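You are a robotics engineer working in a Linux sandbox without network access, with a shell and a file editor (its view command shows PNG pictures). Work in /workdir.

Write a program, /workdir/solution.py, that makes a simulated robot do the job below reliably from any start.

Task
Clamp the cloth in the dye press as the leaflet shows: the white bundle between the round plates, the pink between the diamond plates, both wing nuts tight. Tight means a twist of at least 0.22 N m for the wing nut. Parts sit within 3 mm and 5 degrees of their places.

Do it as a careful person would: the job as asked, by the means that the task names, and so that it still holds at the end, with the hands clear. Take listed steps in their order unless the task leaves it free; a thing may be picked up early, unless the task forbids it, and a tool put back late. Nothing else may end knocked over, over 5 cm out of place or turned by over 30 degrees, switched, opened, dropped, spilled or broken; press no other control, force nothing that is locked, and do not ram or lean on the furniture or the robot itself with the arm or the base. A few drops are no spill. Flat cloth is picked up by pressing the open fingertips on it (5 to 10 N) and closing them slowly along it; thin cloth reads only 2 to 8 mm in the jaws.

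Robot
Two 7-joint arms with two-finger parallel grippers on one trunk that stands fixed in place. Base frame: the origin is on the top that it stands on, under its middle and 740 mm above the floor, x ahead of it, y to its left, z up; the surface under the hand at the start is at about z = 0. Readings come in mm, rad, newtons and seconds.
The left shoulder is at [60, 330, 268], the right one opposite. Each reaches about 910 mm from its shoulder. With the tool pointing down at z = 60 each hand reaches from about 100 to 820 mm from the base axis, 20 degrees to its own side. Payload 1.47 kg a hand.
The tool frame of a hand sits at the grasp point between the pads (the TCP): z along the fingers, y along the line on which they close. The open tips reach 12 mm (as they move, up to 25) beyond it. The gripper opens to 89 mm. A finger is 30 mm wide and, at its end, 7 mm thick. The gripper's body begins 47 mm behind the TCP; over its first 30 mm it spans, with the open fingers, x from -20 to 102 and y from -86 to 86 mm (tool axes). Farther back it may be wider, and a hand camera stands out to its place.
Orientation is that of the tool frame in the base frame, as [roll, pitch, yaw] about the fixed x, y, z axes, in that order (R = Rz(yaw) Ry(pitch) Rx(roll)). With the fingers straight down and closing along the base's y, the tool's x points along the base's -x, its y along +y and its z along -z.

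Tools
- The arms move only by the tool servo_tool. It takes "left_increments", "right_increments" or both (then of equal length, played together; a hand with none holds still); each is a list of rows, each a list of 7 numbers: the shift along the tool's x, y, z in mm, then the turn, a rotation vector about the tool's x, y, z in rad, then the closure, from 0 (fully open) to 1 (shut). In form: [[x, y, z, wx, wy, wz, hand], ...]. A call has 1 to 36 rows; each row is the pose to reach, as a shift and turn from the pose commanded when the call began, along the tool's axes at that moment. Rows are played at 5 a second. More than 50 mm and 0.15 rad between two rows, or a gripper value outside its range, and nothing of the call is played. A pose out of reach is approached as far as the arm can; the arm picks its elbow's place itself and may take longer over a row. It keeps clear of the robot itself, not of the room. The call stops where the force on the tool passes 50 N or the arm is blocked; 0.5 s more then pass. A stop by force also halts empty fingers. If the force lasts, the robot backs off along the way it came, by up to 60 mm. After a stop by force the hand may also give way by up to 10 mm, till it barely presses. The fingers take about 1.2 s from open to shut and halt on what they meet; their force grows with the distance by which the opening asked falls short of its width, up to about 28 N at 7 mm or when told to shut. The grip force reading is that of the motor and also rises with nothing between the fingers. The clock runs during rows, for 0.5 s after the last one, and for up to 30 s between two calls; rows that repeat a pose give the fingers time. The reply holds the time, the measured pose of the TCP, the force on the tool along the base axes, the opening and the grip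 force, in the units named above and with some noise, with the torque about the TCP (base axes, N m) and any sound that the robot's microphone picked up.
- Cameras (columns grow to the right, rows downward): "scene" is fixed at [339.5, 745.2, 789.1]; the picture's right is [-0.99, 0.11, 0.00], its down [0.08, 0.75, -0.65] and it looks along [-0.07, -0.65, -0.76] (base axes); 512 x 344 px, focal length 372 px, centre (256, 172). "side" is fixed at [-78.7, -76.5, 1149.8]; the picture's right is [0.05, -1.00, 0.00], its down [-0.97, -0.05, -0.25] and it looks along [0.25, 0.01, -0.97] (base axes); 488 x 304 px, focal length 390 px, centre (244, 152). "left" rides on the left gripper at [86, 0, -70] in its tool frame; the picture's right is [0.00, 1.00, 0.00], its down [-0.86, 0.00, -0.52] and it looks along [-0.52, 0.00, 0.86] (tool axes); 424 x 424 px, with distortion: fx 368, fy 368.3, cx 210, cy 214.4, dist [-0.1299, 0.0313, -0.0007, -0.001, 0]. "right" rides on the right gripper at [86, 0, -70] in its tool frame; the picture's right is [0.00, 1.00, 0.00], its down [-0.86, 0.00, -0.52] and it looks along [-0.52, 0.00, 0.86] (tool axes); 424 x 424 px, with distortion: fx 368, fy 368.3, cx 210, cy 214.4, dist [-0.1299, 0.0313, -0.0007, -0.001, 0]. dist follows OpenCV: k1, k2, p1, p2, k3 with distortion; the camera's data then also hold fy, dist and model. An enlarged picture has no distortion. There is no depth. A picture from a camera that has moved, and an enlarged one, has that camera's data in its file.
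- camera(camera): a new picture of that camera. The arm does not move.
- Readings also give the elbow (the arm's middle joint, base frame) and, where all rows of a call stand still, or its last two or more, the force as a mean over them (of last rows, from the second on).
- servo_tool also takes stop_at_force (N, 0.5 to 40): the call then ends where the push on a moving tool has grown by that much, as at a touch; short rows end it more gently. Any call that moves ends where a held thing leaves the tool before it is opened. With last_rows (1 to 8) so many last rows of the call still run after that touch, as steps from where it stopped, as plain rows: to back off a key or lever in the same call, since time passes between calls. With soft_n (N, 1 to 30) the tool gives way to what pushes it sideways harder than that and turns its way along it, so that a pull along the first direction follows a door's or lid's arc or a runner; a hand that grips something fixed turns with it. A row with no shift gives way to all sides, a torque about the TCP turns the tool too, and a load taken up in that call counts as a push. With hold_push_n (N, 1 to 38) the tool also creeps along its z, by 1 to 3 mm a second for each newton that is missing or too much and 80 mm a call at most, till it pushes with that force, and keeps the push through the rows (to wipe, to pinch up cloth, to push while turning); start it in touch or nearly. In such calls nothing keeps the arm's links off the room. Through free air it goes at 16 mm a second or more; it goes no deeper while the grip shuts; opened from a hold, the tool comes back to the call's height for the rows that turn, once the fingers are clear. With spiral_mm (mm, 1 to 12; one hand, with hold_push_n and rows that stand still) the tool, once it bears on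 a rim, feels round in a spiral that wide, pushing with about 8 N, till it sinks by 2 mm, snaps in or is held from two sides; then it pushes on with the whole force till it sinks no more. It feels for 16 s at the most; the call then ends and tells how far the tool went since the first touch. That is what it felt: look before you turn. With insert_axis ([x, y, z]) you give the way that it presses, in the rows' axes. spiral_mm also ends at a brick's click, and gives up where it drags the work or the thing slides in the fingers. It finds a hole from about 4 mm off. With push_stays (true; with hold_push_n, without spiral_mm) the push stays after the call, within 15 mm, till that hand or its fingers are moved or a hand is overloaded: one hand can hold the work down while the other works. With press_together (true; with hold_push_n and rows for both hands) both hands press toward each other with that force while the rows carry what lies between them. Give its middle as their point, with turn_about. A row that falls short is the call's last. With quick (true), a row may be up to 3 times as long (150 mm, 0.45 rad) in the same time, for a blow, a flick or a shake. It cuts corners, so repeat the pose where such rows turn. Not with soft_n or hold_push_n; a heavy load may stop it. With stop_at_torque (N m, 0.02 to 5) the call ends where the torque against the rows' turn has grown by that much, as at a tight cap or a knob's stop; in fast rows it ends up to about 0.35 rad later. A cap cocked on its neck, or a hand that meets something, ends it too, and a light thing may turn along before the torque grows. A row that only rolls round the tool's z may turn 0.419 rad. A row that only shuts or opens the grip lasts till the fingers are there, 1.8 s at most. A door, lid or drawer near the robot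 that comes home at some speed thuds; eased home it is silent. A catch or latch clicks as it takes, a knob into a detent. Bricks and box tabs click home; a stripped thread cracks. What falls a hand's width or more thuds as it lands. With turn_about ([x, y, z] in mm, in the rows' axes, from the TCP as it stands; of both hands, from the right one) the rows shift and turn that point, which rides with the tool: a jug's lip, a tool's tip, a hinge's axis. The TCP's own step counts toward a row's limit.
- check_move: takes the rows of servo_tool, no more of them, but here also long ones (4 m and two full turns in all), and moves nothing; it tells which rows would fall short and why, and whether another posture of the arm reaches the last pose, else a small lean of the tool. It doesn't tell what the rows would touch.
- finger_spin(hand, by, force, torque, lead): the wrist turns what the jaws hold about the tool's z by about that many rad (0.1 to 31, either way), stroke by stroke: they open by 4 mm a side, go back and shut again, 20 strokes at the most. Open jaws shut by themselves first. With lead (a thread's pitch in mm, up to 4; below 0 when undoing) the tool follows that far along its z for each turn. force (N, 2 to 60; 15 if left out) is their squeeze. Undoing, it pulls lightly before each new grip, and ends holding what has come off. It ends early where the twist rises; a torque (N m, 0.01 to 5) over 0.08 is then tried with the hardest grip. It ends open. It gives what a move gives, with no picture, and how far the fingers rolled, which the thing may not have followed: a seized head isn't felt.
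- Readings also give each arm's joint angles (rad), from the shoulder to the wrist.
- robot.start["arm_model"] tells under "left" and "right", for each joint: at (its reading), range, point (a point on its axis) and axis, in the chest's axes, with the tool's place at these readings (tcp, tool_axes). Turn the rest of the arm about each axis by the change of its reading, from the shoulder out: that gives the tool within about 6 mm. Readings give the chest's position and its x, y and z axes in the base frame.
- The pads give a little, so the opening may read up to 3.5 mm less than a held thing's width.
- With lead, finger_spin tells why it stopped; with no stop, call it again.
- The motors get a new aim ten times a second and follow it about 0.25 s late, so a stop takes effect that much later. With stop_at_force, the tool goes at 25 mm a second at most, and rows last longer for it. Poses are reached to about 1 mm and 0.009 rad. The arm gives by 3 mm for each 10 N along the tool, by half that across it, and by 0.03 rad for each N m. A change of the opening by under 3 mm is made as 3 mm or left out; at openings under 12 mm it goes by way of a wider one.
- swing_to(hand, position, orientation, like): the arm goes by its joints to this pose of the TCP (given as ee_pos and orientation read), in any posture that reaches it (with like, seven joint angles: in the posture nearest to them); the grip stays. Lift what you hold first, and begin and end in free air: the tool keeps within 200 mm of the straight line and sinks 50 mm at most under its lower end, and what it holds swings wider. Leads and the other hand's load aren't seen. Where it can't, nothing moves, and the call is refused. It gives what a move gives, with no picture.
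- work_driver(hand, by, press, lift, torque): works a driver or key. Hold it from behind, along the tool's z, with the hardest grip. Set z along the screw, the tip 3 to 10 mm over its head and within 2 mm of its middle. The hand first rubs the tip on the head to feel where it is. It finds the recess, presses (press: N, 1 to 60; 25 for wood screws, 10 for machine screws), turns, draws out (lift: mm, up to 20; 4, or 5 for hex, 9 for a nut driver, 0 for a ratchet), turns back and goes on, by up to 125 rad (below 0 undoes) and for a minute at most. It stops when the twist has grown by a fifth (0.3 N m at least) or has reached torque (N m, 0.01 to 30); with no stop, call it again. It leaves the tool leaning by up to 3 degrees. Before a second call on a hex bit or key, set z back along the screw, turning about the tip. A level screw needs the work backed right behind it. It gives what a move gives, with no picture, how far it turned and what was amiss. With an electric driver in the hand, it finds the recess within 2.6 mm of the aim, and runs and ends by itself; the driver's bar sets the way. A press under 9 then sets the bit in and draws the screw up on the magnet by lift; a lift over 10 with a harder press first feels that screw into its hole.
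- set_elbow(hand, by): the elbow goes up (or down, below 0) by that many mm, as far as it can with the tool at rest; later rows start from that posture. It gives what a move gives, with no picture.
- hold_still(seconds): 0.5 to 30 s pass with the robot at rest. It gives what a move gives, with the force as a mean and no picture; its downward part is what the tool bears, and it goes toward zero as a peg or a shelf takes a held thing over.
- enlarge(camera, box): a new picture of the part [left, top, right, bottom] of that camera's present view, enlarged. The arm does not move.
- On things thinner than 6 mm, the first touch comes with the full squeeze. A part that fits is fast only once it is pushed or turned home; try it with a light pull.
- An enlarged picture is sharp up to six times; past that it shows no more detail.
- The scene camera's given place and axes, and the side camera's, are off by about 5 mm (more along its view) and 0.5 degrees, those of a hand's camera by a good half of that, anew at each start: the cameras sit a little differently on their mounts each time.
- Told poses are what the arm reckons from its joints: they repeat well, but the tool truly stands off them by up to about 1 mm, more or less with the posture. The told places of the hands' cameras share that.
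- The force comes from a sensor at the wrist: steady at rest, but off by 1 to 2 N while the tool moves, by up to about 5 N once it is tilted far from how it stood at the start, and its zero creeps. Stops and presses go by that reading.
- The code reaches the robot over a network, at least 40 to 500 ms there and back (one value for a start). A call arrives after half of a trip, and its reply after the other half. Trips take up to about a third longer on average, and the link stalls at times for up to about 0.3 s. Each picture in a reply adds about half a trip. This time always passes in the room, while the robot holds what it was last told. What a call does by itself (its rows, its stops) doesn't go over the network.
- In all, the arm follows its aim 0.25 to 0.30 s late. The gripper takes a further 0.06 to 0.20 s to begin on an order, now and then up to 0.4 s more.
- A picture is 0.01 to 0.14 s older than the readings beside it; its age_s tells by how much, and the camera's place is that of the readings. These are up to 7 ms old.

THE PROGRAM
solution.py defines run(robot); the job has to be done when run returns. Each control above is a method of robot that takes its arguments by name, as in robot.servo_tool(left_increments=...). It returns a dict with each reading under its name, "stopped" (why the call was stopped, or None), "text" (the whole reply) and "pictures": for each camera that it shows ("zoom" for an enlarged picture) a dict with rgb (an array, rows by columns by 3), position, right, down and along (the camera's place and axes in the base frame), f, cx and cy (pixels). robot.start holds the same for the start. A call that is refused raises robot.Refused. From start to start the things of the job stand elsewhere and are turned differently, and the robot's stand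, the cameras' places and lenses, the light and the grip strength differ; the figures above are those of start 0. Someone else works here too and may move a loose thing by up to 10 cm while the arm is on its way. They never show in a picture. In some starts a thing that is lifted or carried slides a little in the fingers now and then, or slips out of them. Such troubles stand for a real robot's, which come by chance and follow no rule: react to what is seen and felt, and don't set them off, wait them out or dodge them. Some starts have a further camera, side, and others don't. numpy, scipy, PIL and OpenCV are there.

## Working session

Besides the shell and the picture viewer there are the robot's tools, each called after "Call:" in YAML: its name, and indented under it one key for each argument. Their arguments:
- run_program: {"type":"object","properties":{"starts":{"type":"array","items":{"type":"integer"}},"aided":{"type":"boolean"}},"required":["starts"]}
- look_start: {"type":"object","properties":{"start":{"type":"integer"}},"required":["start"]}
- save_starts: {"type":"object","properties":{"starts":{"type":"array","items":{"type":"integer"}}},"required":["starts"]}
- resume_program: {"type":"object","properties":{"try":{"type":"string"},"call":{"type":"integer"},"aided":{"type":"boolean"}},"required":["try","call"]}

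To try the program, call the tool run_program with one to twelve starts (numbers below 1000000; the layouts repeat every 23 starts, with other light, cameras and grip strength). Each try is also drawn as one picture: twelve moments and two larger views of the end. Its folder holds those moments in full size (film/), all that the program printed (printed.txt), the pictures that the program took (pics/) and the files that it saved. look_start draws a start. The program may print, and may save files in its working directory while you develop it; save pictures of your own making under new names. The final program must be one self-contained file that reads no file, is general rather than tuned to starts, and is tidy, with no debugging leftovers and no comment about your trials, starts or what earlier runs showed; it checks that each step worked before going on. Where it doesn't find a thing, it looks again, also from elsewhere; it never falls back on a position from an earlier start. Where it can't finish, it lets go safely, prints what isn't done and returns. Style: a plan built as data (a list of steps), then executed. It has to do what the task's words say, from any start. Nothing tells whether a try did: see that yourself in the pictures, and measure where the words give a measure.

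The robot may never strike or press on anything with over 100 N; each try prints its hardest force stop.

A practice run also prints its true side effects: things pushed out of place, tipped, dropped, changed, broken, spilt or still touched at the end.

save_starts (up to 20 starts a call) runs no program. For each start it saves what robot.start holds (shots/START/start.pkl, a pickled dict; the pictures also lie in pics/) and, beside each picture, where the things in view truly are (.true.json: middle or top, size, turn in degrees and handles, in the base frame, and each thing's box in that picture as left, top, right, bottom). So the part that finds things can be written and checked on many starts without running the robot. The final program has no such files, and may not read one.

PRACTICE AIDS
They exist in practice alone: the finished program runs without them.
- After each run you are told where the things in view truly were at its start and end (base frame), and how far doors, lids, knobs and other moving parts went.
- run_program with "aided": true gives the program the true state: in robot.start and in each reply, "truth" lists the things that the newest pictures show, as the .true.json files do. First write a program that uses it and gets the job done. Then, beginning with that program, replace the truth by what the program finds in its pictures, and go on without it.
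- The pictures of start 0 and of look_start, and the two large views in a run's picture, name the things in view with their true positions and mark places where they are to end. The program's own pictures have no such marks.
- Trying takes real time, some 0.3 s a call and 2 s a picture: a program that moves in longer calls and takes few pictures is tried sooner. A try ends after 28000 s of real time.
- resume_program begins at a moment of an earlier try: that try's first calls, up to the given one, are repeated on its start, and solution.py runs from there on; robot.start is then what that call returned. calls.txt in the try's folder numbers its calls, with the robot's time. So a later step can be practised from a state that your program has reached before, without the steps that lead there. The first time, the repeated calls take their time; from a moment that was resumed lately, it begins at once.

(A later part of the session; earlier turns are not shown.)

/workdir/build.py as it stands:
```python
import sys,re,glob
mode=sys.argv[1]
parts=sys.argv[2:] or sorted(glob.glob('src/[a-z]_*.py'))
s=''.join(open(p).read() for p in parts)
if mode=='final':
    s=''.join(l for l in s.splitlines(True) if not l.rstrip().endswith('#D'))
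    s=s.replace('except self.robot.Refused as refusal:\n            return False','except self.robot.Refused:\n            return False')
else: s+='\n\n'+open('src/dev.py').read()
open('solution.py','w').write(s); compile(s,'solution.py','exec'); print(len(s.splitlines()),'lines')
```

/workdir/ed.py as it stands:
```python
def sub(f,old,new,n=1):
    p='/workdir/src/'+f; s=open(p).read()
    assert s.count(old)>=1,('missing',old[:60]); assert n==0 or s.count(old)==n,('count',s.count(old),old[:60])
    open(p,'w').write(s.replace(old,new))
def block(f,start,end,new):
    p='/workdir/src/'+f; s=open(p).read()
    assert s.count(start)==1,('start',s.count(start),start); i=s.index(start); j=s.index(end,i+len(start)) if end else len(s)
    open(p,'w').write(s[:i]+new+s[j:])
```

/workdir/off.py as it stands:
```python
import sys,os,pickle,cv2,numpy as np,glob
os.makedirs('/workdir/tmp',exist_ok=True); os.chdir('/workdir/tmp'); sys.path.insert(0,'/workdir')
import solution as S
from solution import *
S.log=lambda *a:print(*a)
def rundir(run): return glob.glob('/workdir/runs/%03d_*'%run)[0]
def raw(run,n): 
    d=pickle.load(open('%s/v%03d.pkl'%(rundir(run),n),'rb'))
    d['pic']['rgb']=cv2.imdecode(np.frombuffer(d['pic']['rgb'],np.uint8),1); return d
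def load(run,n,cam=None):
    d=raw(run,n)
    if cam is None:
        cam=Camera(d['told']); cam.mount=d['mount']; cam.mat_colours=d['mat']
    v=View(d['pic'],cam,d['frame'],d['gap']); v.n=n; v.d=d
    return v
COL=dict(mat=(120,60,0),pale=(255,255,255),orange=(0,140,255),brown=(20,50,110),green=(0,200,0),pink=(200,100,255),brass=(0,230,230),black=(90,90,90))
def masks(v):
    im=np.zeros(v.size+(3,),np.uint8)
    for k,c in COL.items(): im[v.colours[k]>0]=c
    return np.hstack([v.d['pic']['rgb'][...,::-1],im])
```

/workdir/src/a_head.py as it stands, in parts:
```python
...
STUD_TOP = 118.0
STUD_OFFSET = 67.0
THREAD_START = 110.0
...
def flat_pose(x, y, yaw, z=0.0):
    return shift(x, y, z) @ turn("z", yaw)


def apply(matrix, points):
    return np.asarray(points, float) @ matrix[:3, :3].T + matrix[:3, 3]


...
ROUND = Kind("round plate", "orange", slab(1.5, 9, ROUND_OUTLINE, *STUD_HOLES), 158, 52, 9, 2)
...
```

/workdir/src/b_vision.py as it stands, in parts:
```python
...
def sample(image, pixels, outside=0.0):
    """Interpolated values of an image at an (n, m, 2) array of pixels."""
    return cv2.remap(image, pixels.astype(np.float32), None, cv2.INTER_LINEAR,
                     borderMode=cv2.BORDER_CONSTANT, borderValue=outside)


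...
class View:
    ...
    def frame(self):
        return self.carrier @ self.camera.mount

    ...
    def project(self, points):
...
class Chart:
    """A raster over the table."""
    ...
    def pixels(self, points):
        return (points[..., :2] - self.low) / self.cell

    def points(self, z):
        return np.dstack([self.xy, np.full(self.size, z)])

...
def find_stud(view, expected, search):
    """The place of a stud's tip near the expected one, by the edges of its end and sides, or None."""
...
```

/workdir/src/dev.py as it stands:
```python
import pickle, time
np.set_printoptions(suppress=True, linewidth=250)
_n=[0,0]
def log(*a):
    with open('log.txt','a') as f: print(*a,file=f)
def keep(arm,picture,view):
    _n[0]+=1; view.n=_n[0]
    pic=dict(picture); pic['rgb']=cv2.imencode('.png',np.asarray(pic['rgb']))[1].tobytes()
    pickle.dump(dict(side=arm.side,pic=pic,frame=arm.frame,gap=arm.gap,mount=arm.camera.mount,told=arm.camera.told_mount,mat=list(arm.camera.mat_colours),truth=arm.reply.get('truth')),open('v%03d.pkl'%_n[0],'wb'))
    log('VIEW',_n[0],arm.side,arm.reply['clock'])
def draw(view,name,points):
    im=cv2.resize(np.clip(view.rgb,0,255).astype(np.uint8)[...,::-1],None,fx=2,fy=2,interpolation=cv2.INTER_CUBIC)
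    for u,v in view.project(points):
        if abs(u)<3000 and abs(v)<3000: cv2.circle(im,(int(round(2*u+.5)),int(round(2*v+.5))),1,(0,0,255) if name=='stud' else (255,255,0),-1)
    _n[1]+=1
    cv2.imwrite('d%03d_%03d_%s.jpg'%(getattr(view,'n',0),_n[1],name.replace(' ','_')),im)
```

View /workdir/my/s1.png

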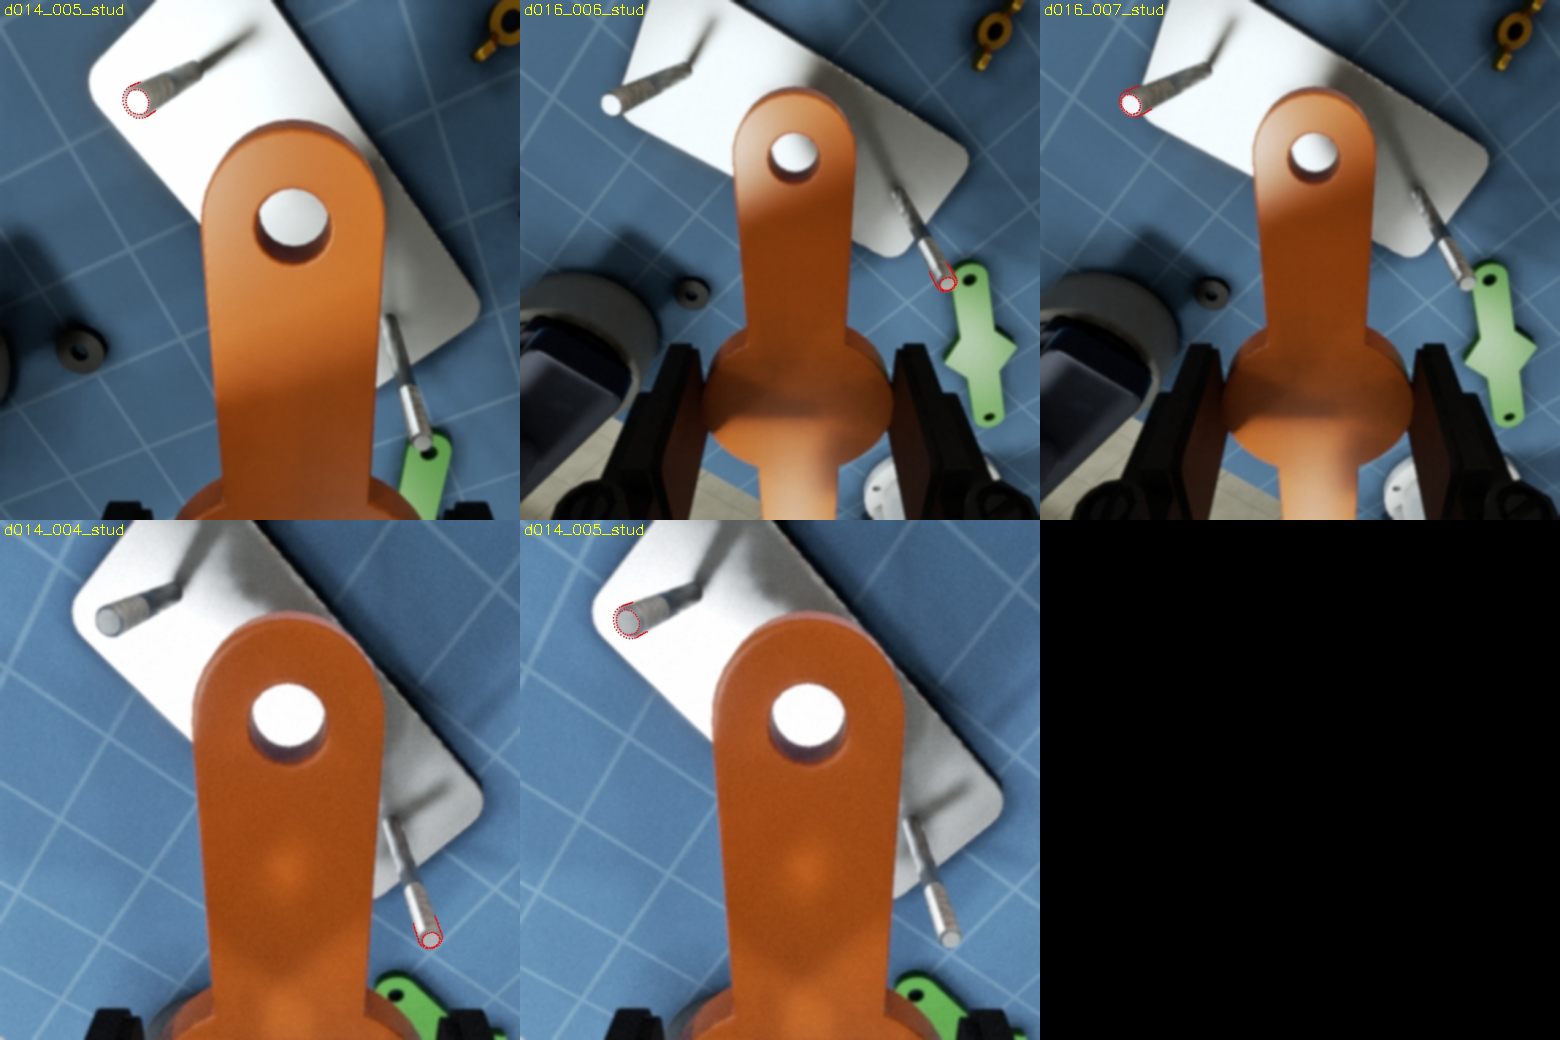

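```bash
cd /workdir && sed -i "s|def rundir(run): .*|def rundir(run): return glob.glob('/workdir/runs/%03d_start%s'%(run if isinstance(run,tuple) else (run,'*')))[0]|" off.py && cat > tmp/a.py <<'EOF'
import sys; sys.path.insert(0,'/workdir')
from off import *
S.log=lambda *a:None; S.draw=lambda *a:None
for run,ns,ex in (((10,12),(11,14,16,18),[(228.3,-79.5),(194.5,52)]),((10,14),(11,13,19,21,23),[(224,-61.5),(223,74.4)])):
    last=raw(run,ns[-1])['mount']; P=[]
    for e in ex:
        A=np.zeros((3,3)); b=np.zeros(3)
        for n in ns:
            v=load(run,n); v.camera.mount=last
            t=find_stud(v,np.array([*e,118]),3); o=v.frame[:3,3]; d=(t-o)/np.linalg.norm(t-o); M=np.eye(3)-np.outer(d,d); A+=M; b+=M@o
            print(n,np.round(t,2),np.round(d,2), round(v.focal[0]),v.centre,v.size)
        P.append(np.linalg.solve(A,b)); print('tri',P[-1])
    print(np.linalg.norm(P[0]-P[1]))
# rectified plates
ims=[]
for run,n,k,p in (((10,12),13,ROUND,(214,188.3,88.7)),((10,14),18,ROUND,(196.16,230.24,72.4)),((10,20),13,ROUND,(337.03,296.75,81.6))):
    v=load(run,n); pose=flat_pose(p[0],p[1],np.radians(p[2]))
    ch=Chart(0.125,(-90,-32),(90,32)); im=sample(v.rgb,v.project(apply(pose,ch.points(k.height)))).astype(np.uint8)[...,::-1].copy()
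    for q in k.shape.points: cv2.circle(im,tuple(np.round(ch.pixels(q)).astype(int).tolist()),1,(255,255,0),-1)
    ims.append(im)
cv2.imwrite('/workdir/my/s2.png',np.vstack(ims[:2]))
EOF
python3 tmp/a.py; grep -h -A3 -m1 '"round' shots/0/pics/*scene*.true.json | head -5; python3 -c "
import json,glob
for t in json.load(open(glob.glob('/workdir/shots/0/pics/*scene*.true.json')[0])): print(t)" | cut -c1-200 | head -12
```

```text
11 [228.5  -78.55 118.  ] [ 0.32 -0.37 -0.87] 337 [208.6 213.6] (424, 424)
14 [228.5 -79.8 118. ] [-0.06 -0.56 -0.82] 549 [246.2 340.1] (424, 424)
16 [228.05 -79.6  118.  ] [-0.14 -0.56 -0.82] 369 [228.3 233.5] (424, 424)
18 [228.05 -79.6  118.  ] [-0.14 -0.56 -0.82] 370 [228.9 234.1] (424, 424)
tri [228.32316296 -78.47763667 119.44084826]
11 [194.7  52.1 118. ] [ 0.14  0.38 -0.91] 337 [208.6 213.6] (424, 424)
14 [194.7   51.85 118.  ] [-0.24 -0.01 -0.97] 549 [246.2 340.1] (424, 424)
16 [194.45  52.   118.  ] [-0.36  0.16 -0.92] 369 [228.3 233.5] (424, 424)
18 [194.35  52.25 118.  ] [-0.36  0.16 -0.92] 370 [228.9 234.1] (424, 424)
tri [194.67000518  51.94970879 118.52571038]
134.7021341694404
11 [223.8 -60.8 118. ] [ 0.24 -0.4  -0.88] 337 [208.6 213.6] (424, 424)
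13 [223.9  -60.85 118.  ] [ 0.42 -0.38 -0.82] 371 [220.2 234.7] (424, 424)
19 [224.3  -61.75 118.  ] [-0.29 -0.5  -0.82] 371 [229.5 234.8] (424, 424)
21 [224.   -61.85 118.  ] [-0.21 -0.47 -0.86] 353 [218.1 223.1] (424, 424)
23 [224.4 -61.7 118. ] [-0.21 -0.47 -0.86] 353 [218.1 223.1] (424, 424)
tri [224.13822841 -61.52776196 117.71759681]
11 [223.3  74.4 118. ] [ 0.24  0.38 -0.9 ] 337 [208.6 213.6] (424, 424)
13 [223.    74.55 118.  ] [ 0.43  0.35 -0.84] 371 [220.2 234.7] (424, 424)
19 [223.5  74.2 118. ] [-0.33  0.25 -0.91] 371 [229.5 234.8] (424, 424)
21 [222.9   74.45 118.  ] [-0.24  0.31 -0.92] 353 [218.1 223.1] (424, 424)
23 [223.15  74.4  118.  ] [-0.24  0.31 -0.92] 353 [218.1 223.1] (424, 424)
tri [223.15915422  74.43933346 117.8829045 ]
135.97072093107442
{"time_s": 0.0, "things": [{"name": "dye press base", "centre": [158.0, -34.0, 59.0], "size": [190.0, 80.0, 118.0], "yaw": -1.0, "tilt": 0, "foot_top_z": [0.0, 118.0], "box": [256, 112, 322, 155]}, {"name": "round plate", "centre": [160.0, 230.0, 5.0], "size": [158.0, 52.0, 9.0], "yaw": -86.0, "tilt": 0, "foot_top_z": [0.0, 9.0], "box": [293, 191, 317, 245]}, {"name": "white cloth bundle", "centre": [367.0, 402.0, 9.0], "size": [88.0, 54.0, 18.0], "yaw": 84.0, "tilt": 0, "foot_top_z": [0.0, 18.0], "box": [212, 269, 239, 312]}, {"name": "round plate", "centre": [325.0, 234.0, 5.0], "size": [158.0, 52.0, 9.0], "yaw": -106.0, "tilt": 0, "foot_top_z": [0.0, 9.0], "box": [228, 197, 250, 253]}, {"name": "diamond plate", "centre": [183.0, -239.0, 5.0], "size": [158.0, 54.0, 9.0], "yaw": -118.0, "tilt": 0, "foot_top_z": [0.0, 9.0], "box": [260, 86, 281, 116]}, {"name": "pink cloth bundle", "centre": [241.0, -487.0, 9.0], "size": [88.0, 54.0, 18.0], "yaw": 155.0, "tilt": 0, "foot_top_z": [0.0, 18.0], "box": [233, 54, 260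, 67]}, {"name": "diamond plate", "centre": [318.0, -196.0, 5.0], "size": [158.0, 54.0, 9.0], "yaw": -84.0, "tilt": 0, "foot_top_z": [0.0, 9.0], "box": [223, 96, 240, 129]}, {"name": "clamp bar", "centre": [414.0, -95.0, 6.0], "size": [170.0, 32.0, 12.0], "yaw": 95.0, "tilt": 0, "foot_top_z": [0.0, 12.0], "box": [194, 115, 210, 157]}, {"name": "thick washer", "centre": [387.0, -259.0, 4.0], "size": [24.0, 24.0, 8.0], "yaw": -83.0, "tilt": 0, "foot_top_z": [0.0, 8.0], "box": [206, 98, 213, 104]}, {"name": "thick washer", "centre": [130.0, -115.0, 4.0], "size": [24.0, 24.0, 8.0], "yaw": 117.0, "tilt": 0, "foot_top_z": [0.0, 8.0], "box": [289, 121, 297, 128]}, {"name": "wing nut", "centre": [345.0, 73.0, 10.0], "size": [39.0, 16.0, 20.0], "yaw": 13.0, "tilt": 0, "foot_top_z": [0.0, 20.0], "box": [221, 170, 234, 179]}, {"name": "wing nut", "centre": [233.0, 87.0, 8.0], "size": [39.0, 16.0, 20.0], "yaw": 45.0, "tilt": 90, "foot_top_z": [0.0, 16.0], "box": [262, 170, 273, 180]}, {"name": "leaflet", "centre": [595.0, 24.0, 133.0], "size": [420.0, 193.0, 265.0], "yaw": -89.0, "tilt": 0, "foot_top_z": [0.0, 265.0], "box": [66, 47, 173, 239]}, {"name": "sealed dye tub", "centre": [515.0, 380.0, 42.0], "size": [72.0, 72.0, 84.0], "yaw": -101.0, "tilt": 0, "foot_top_z": [0.0, 84.0], "box": [132, 256, 174, 303]}, {"name": "sealed dye tub", "centre": [515.0, -380.0, 42.0], "size": [72.0, 72.0, 84.0], "yaw": -74.0, "tilt": 0, "foot_top_z": [0.0, 84.0]}, {"name": "sealed dye tub", "centre": [355.0, -550.0, 42.0], "size": [72.0, 72.0, 84.0], "yaw": -83.0, "tilt": 0, "foot_top_z": [0.0, 84.0]}]}
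time_s
things
```

View /workdir/my/s2.png

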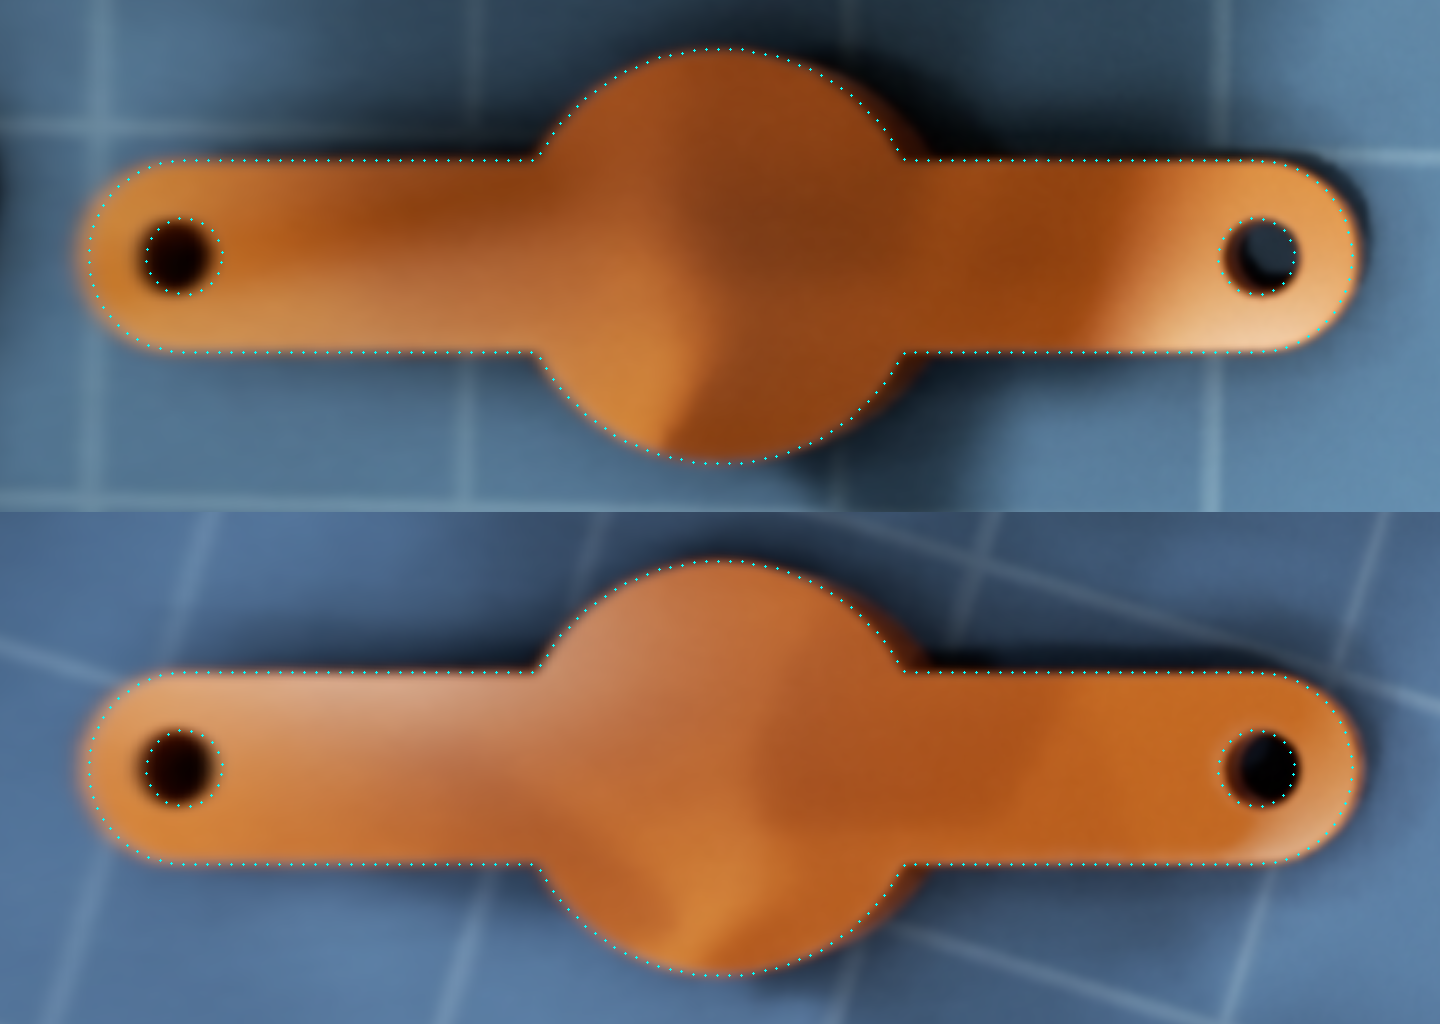

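```bash
cd /workdir && sed -i 's/^STUD_OFFSET = 67.0/STUD_OFFSET = 68.0/' src/a_head.py && cat > lg.sh <<'EOF'
#!/bin/bash
# lg.sh rundir [from-pattern] : condensed log
sed -n "/${2:-STEP find}/,\$p" /workdir/runs/$1/log.txt | grep -v '^  play\|^check\|^seen\|^VIEW\|^calib\|^stud' | sed 's/np.float64//g' | cut -c1-${3:-170}
EOF
chmod +x lg.sh; python3 build.py dev
```

```text
1560 lines
```

Call:
run_program:
  starts: [12,20]

```text
start 12: the program ran to its end; ended at 255 s after 177 calls; force stops 0; side effects: dye press round1 is still touched; picture: runs/011_start12/film.png
truly, at the start (base frame, mm): dye press base middle [211.0, -13.0, 59.0], turned -75.0 degrees; round plate middle [214.0, 189.0, 5.0], turned -91.0 degrees; white cloth bundle middle [353.0, 354.0, 9.0], turned 104.0 degrees; round plate middle [334.0, 205.0, 5.0], turned -104.0 degrees; diamond plate middle [189.0, -221.0, 5.0], turned -119.0 degrees; pink cloth bundle middle [376.0, -397.0, 9.0], turned -125.0 degrees; diamond plate middle [330.0, -209.0, 5.0], turned -100.0 degrees; clamp bar middle [377.0, 18.0, 6.0], turned -92.0 degrees; thick washer middle [51.0, 137.0, 4.0], turned 173.0 degrees; thick washer middle [82.0, -35.0, 4.0], turned 44.0 degrees; wing nut middle [314.0, 18.0, 10.0], turned 19.0 degrees; wing nut middle [316.0, -50.0, 10.0], turned 20.0 degrees; leaflet middle [564.0, 89.0, 133.0], turned -104.0 degrees; sealed dye tub middle [515.0, 380.0, 42.0], turned -101.0 degrees; sealed dye tub middle [515.0, -380.0, 42.0], turned -74.0 degrees
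truly, at the end (base frame, mm): dye press base middle [211.0, -13.0, 59.0], turned -75.0 degrees; round plate middle [209.0, -45.0, 16.0], turned -125.0 degrees; white cloth bundle middle [353.0, 354.0, 9.0], turned 104.0 degrees; round plate middle [212.0, -13.0, 147.0], turned -76.0 degrees; diamond plate middle [189.0, -221.0, 5.0], turned -119.0 degrees; pink cloth bundle middle [376.0, -397.0, 9.0], turned -125.0 degrees; diamond plate middle [330.0, -209.0, 5.0], turned -100.0 degrees; clamp bar middle [377.0, 18.0, 6.0], turned -92.0 degrees; thick washer middle [51.0, 137.0, 4.0], turned 173.0 degrees; thick washer middle [82.0, -35.0, 4.0], turned 44.0 degrees; wing nut middle [314.0, 18.0, 10.0], turned 19.0 degrees; wing nut middle [316.0, -50.0, 10.0], turned 20.0 degrees; sealed dye tub middle [355.0, 550.0, 42.0], turned -110.0 degrees; leaflet middle [564.0, 89.0, 133.0], turned -104.0 degrees; wound wool ball middle [335.0, 970.0, 32.0], turned 60.0 degrees
first round plate: the round plate slipped out of the fingers
first round plate: the round plate does not go onto the press

start 20: the program ran to its end; ended at 419 s after 300 calls; force stops 0; side effects: none; picture: runs/011_start20/film.png
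truly, at the start (base frame, mm): dye press base middle [189.0, 87.0, 59.0], turned -99.0 degrees; round plate middle [204.0, 304.0, 5.0], turned -80.0 degrees; white cloth bundle middle [304.0, 476.0, 9.0], turned 80.0 degrees; round plate middle [337.0, 296.0, 5.0], turned -98.0 degrees; diamond plate middle [89.0, -117.0, 5.0], turned -99.0 degrees; pink cloth bundle middle [344.0, -207.0, 9.0], turned -120.0 degrees; diamond plate middle [245.0, -127.0, 5.0], turned -85.0 degrees; clamp bar middle [374.0, 85.0, 6.0], turned -84.0 degrees; thick washer middle [388.0, -51.0, 4.0], turned -27.0 degrees; thick washer middle [446.0, 153.0, 4.0], turned -99.0 degrees; wing nut middle [298.0, 168.0, 10.0], turned -30.0 degrees; wing nut middle [315.0, -39.0, 10.0], turned 0.0 degrees; leaflet middle [587.0, 122.0, 133.0], turned -94.0 degrees; sealed dye tub middle [515.0, -280.0, 42.0], turned -74.0 degrees; sealed dye tub middle [515.0, 480.0, 42.0], turned -101.0 degrees
truly, at the end (base frame, mm): dye press base middle [189.0, 87.0, 59.0], turned -99.0 degrees; round plate middle [189.0, 87.0, 43.0], turned -99.0 degrees; white cloth bundle middle [186.0, 88.0, 29.0], turned -101.0 degrees; round plate middle [188.0, 87.0, 16.0], turned 81.0 degrees; diamond plate middle [89.0, -117.0, 5.0], turned -99.0 degrees; pink cloth bundle middle [190.0, 89.0, 65.0], turned -100.0 degrees; diamond plate middle [188.0, 88.0, 52.0], turned -99.0 degrees; clamp bar middle [374.0, 85.0, 6.0], turned -84.0 degrees; thick washer middle [388.0, -51.0, 4.0], turned -27.0 degrees; thick washer middle [446.0, 153.0, 4.0], turned -99.0 degrees; wing nut middle [298.0, 168.0, 10.0], turned -30.0 degrees; wing nut middle [315.0, -39.0, 10.0], turned 0.0 degrees; sealed dye tub middle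 [355.0, -450.0, 42.0], turned -83.0 degrees
second round plate: the round plate slipped out of the fingers
second diamond plate: the left arm was stopped: the arm fell short
```

```bash
cd /workdir; ./lg.sh 011_start12 "STEP first"; grep -B2 TROUBLE runs/011_start12/log.txt | cut -c1-220 | head -4; grep '^stud' runs/011_start12/log.txt | tail -9; echo ======; ./lg.sh 011_start20; grep -B4 TROUBLE runs/011_start20/log.txt | cut -c1-220
```

```text
STEP first round plate 81.5 17 11:50:33
PICK right round plate [213. 189.   4.] Grip(yaw=(4.688102873268702), tilt=0.0, ahead=-4.0, endwise=False)
recognise round plate [213.85 187.9    0.  ] [-0.11  0.13  0.  ] 88.6 0.75 0.71
gripped 52.1 27.3 [-0.1 -0.1  0. ]
TROUBLE the round plate slipped out of the fingers
STEP first round plate 101.9 18 11:50:50
PRESS right 211.44 -13.87 104.52 136.21
INPLACE first round plate [ 3.99 -9.32  0.  ] -10.0 0.52
PICK right round plate [334. 206.   4.] Grip(yaw=(4.469618060697946), tilt=0.0, ahead=-4.0, endwise=False)
recognise round plate [334.03 204.7    0.  ] [ 0.07 -0.06  0.  ] 76.0 0.86 0.95
gripped 52.1 27.3 [-0.1  0.2 -0.2]
PRESS right 211.02 -14.37 104.51 136.3
INHAND round plate [-3.89 -0.05 25.92] change [-0.16 -0.04  0.91] [-0.     0.003  0.   ] 0.86 [0.82 0.55]
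LOWER first round plate left 8.1 entry -98.9 [-0.1  0.2  0.7]
LOWER first round plate left 8.1 entry -98.9 [-0.1 -0.2  0.9]
LOWER first round plate left 8.1 entry -98.9 [-0.3 -0.4  1.2]
LOWER first round plate left 8.1 entry -98.9 [-0.1 -0.2  0.6]
LOWER first round plate left 8.1 entry -98.9 [-0.1 -0.2  0.9]
PRESS right 211.13 -13.99 104.4 136.4
INHAND round plate [-3.91 -0.04 25.8 ] change [-0.01  0.   -0.12] [-0.    -0.     0.001] 0.85 [0.82 0.55]
LOWER first round plate left 8.12 entry -98.88 [ 0.  -0.3  1.5]
LOWER first round plate left 8.22 entry -98.78 [-0.2 -0.2  1.2]
LOWER first round plate left 8.22 entry -98.78 [-0.1  0.   0.9]
LOWER first round plate left 8.22 entry -98.78 [ 0.  -0.1  1. ]
LOWER first round plate left 8.12 entry -98.88 [-0.1 -0.2  1. ]
PRESS right 211.18 -14.07 104.37 136.24
INHAND round plate [-3.91 -0.05 25.79] change [-0.   -0.01 -0.01] [0.    0.004 0.001] 0.84 [0.83 0.55]
LOWER first round plate left 8.35 entry -98.65 [-0.2  0.3  1.2]
LOWER first round plate left 8.35 entry -98.65 [0.1 0.  0.8]
LOWER first round plate left 8.35 entry -98.65 [ 0.  -0.2  1.2]
LOWER first round plate left 8.25 entry -98.75 [-0.1 -0.3  1.2]
LOWER first round plate left 8.25 entry -98.75 [ 0.1 -0.1  1.1]
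PRESS right 211.07 -13.85 104.34 136.34
INHAND round plate [-4.05 -0.04 26.98] change [-0.14  0.01  1.2 ] [-0.     0.001  0.035] 0.86 [0.84 0.51]
LOWER first round plate left 8.26 entry -98.74 [-0.2 -0.5  1.5]
LOWER first round plate left 8.26 entry -98.74 [ 0.1 -0.4  1.1]
LOWER first round plate left 8.26 entry -98.74 [-0.1 -0.1  1. ]
LOWER first round plate left 8.26 entry -98.74 [ 0.  -0.3  1.1]
LOWER first round plate left 8.26 entry -98.74 [-0.1 -0.1  1. ]
TROUBLE the round plate does not go onto the press
check right [205.16 -27.02 240.     4.3    0.  ] every row is in reach
  play r 100.5 6 [205.16 -27.02 240.     4.3    0.  ] err [-0.1 -0.2 -0.2] F [-0.1 -0.1 -0.2] M [ 0.01 -0.01  0.  ] gap 36.7 q7 0.136  stopped in row 6 (right hand): the held thing left the tool; the commanded pose is no
TROUBLE the round plate slipped out of the fingers
--
stud [228.09 -80.05 118.  ] [-0.85  0.    0.  ] 0.79
stud [194.17  52.06 118.  ] [-0.7   0.45  0.  ] 0.78
stud [194.42  51.92 118.  ] [0.2  0.05 0.  ] 0.51
stud [228.08 -80.06 118.  ] [-0.15 -0.25  0.  ] 0.8
stud [194.27  51.92 118.  ] [-0.15  0.    0.  ] 0.77
stud [194.69  51.9  118.  ] [0.39 0.1  0.  ] 0.48
stud [227.95 -79.89 118.  ] [-0.5  -0.05  0.  ] 0.8
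stud [194.19  52.2  118.  ] [-0.5  0.3  0. ] 0.78
stud [194.73  51.99 118.  ] [ 0.49 -0.05  0.  ] 0.5
======
STEP find the press and room to work round it 78.6 15 11:50:29
PRESS right 188.52 86.9 80.77 135.6
STEP first round plate 85.0 15 11:50:34
PICK left round plate [338. 297.   4.] Grip(yaw=(4.570756456050025), tilt=0.0, ahead=-4.0, endwise=False)
recognise round plate [337.33 296.39   0.  ] [0.24 0.35 0.  ] 81.7 0.9 0.97
gripped 52.1 26.3 [-0.1 -0.2  0.6]
PRESS left 188.62 87.23 80.74 136.16
INHAND round plate [-3.85  0.1  24.31] change [-0.18  0.1  -0.09] [-0.    -0.009  0.001] 0.76 [0.71 0.53]
LOWER first round plate left 0.16 entry -106.84 [ 0.  -0.1  0.7]
PRESS left 188.37 86.92 80.69 135.41
INPLACE first round plate [ 0.09 -0.88  0.  ] -0.3 1.83
STEP white bundle 146.2 17 11:51:30
PICK left white bundle [302. 476.   9.] Grip(yaw=(4.535798093068176), tilt=0.0, ahead=-4.0, endwise=False)
recognise white bundle [304.27 475.79   0.  ] [-0.06 -0.63  0.  ] 79.8 0.82 1.0
gripped 53.9 23.3 [0.1 0.  0.9]
INHAND white bundle [-5.81  0.28 27.81] change [-1.1   0.3   1.21] [ 0.     0.002 -0.006] 0.99 [0.88 0.72]
LOWER white bundle left -1.19 entry -9.19 [ 0.  -0.4  0.7]
PRESS left 188.19 87.16 80.71 135.28
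INPLACE white bundle [-0.78 -0.22  0.  ] -0.4 1.96
STEP second round plate 192.0 19 11:52:13
PICK right round plate [204. 304.   4.] Grip(yaw=(4.885878547747824), tilt=0.0, ahead=52.0, endwise=False)
recognise round plate [203.47 303.76   0.  ] [-0.84 -0.42  0.  ] 99.9 0.98 1.0
recognise round plate [203.47 303.77   0.  ] [-0.    0.01  0.  ] 99.8 0.98 0.99
gripped 23.9 28.1 [0.5 0.3 0.7]
SETDOWN [280.     8.    24.19   4.71  -0.  ]
PICK right round plate [280.  61.   4.] Grip(yaw=(4.709270004348358), tilt=0.0, ahead=-4.0, endwise=False)
recognise round plate [279.29  59.94   0.  ] [0.01 0.01 0.  ] 89.9 0.87 0.97
gripped 52.1 26.9 [0.3 0.  0.6]
TROUBLE the round plate slipped out of the fingers
STEP second round plate 248.6 22 11:53:01
PICK right round plate [277.  46.   4.] Grip(yaw=(4.561653721147475), tilt=0.0, ahead=-4.0, endwise=False)
recognise round plate [276.79  46.74   0.  ] [0.22 0.02 0.  ] 81.6 0.86 0.97
gripped 52.1 27.4 [ 0.4 -0.1  0.5]
PRESS right 188.24 87.46 80.68 136.21
INHAND round plate [-4.39 -0.15 24.37] change [-0.19 -0.16  0.36] [ 0.    -0.005 -0.   ] 0.9 [0.77 0.52]
LOWER second round plate left 82.73 entry 2.73 [-0.3  0.1  0.9]
LOWER second round plate left 82.63 entry 2.63 [-0.3 -0.1  0.8]
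LOWER second round plate left 82.63 entry 2.63 [-0.2  0.2  1. ]
LOWER second round plate left 82.63 entry 2.63 [0.  0.3 0.7]
LOWER second round plate left 82.63 entry 2.63 [-0.1  0.   0.4]
PRESS right 188.26 87.74 80.39 135.86
INHAND round plate [-4.27 -0.14 27.17] change [0.12 0.01 2.81] [-0.    -0.003  0.051] 0.9 [0.78 0.57]
LOWER second round plate left -0.29 entry -80.29 [0.1 0.6 0.7]
PRESS right 188.26 87.34 80.77 136.46
INPLACE second round plate [ 0.28 -0.59  0.  ] -0.2 1.8
STEP first diamond plate 325.2 26 11:54:28
PICK right diamond plate [ 244. -127.    4.] Grip(yaw=(4.8036830276664535), tilt=0.0, ahead=-4.0, endwise=False)
recognise diamond plate [ 244.43 -126.74    0.  ] [-0.11  0.11  0.  ] 95.2 0.91 0.97
gripped 53.9 28.3 [0.5 0.5 0.4]
PRESS right 188.44 87.64 80.78 135.89
INHAND diamond plate [-4.68 -0.1  22.91] change [ 0.18 -0.1   0.34] [ 0.    -0.013 -0.001] 0.84 [0.98 0.6 ]
LOWER first diamond plate left -0.19 entry -71.19 [-0.2  0.   0.9]
PRESS right 188.06 87.73 80.67 136.55
INPLACE first diamond plate [0.53 0.27 0.  ] 0.4 1.85
STEP pink bundle 371.2 27 11:55:16
PICK right pink bundle [ 344. -208.    9.] Grip(yaw=(4.20217456593733), tilt=0.0, ahead=-4.0, endwise=False)
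recognise pink bundle [ 344.31 -205.86    0.  ] [-0.46 -0.51  0.  ] 60.1 0.79 0.98
gripped 53.9 22.4 [ 0.4 -0.2  1.4]
INHAND pink bundle [-3.58 -0.24 32.01] change [-0.54 -0.25  6.61] [-0.     0.072 -0.003] 0.93 [0.99 0.68]
LOWER pink bundle left 0.23 entry -7.77 [ 0.1 -0.4  1.5]
PRESS right 188.43 87.36 80.47 136.53
INPLACE pink bundle [ 0.98 -0.7   0.  ] -0.0 1.76
STEP second diamond plate 407.3 28 11:55:52
PICK left diamond plate [  89. -117.    4.] Grip(yaw=(4.5482817064121), tilt=0.0, ahead=-4.0, endwise=False)
TROUBLE the left arm was stopped: the arm fell short
gripped 52.1 26.9 [0.3 0.  0.6]
  play r 245.1 7 [279.3   63.94 168.     4.71  -0.  ] err [-0.6  0.3  0.5] F [ 0.6  0.2 -0.5] M [-0.03  0.1   0.  ] gap 52.1 q7 -0.496   
check right [209.19  66.08 200.     5.5    0.  ] every row is in reach
  play r 247.1 9 [209.19  66.08 200.     5.5    0.  ] err [21.5 -1.5 -9.8] F [0.6 0.4 0.4] M [-0.06  0.1   0.01] gap 25.1 q7 -1.033  stopped in row 7 (right hand): the held thing left the tool; the commanded pose is now 
TROUBLE the round plate slipped out of the fingers
--
check left [187.77  83.41 168.     1.4   -0.  ] every row is in reach
PICK left diamond plate [  89. -117.    4.] Grip(yaw=np.float64(4.5482817064121), tilt=0.0, ahead=-4.0, endwise=False)
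check left [  89.42 -112.62  168.      4.55   -0.  ] every row is in reach
  play l 418.7 24 [  89.42 -112.62  168.      4.55   -0.  ] err [-4.6 -0.3  2.3] F [ 1.  -0.6 -0.4] M [ 0.1   0.13 -0.02] gap 66.0 q7 2.855   SHORT
TROUBLE the left arm was stopped: the arm fell short
```

```bash
cd /workdir && python3 mont.py my/s1.png 4 400 $(ls runs/011_start20/d*held*.jpg runs/011_start20/d*placed*.jpg | sort) $(ls runs/011_start12/d*held*.jpg runs/011_start12/d*placed*.jpg| sort | head -2)
```

```text
(no output)
```

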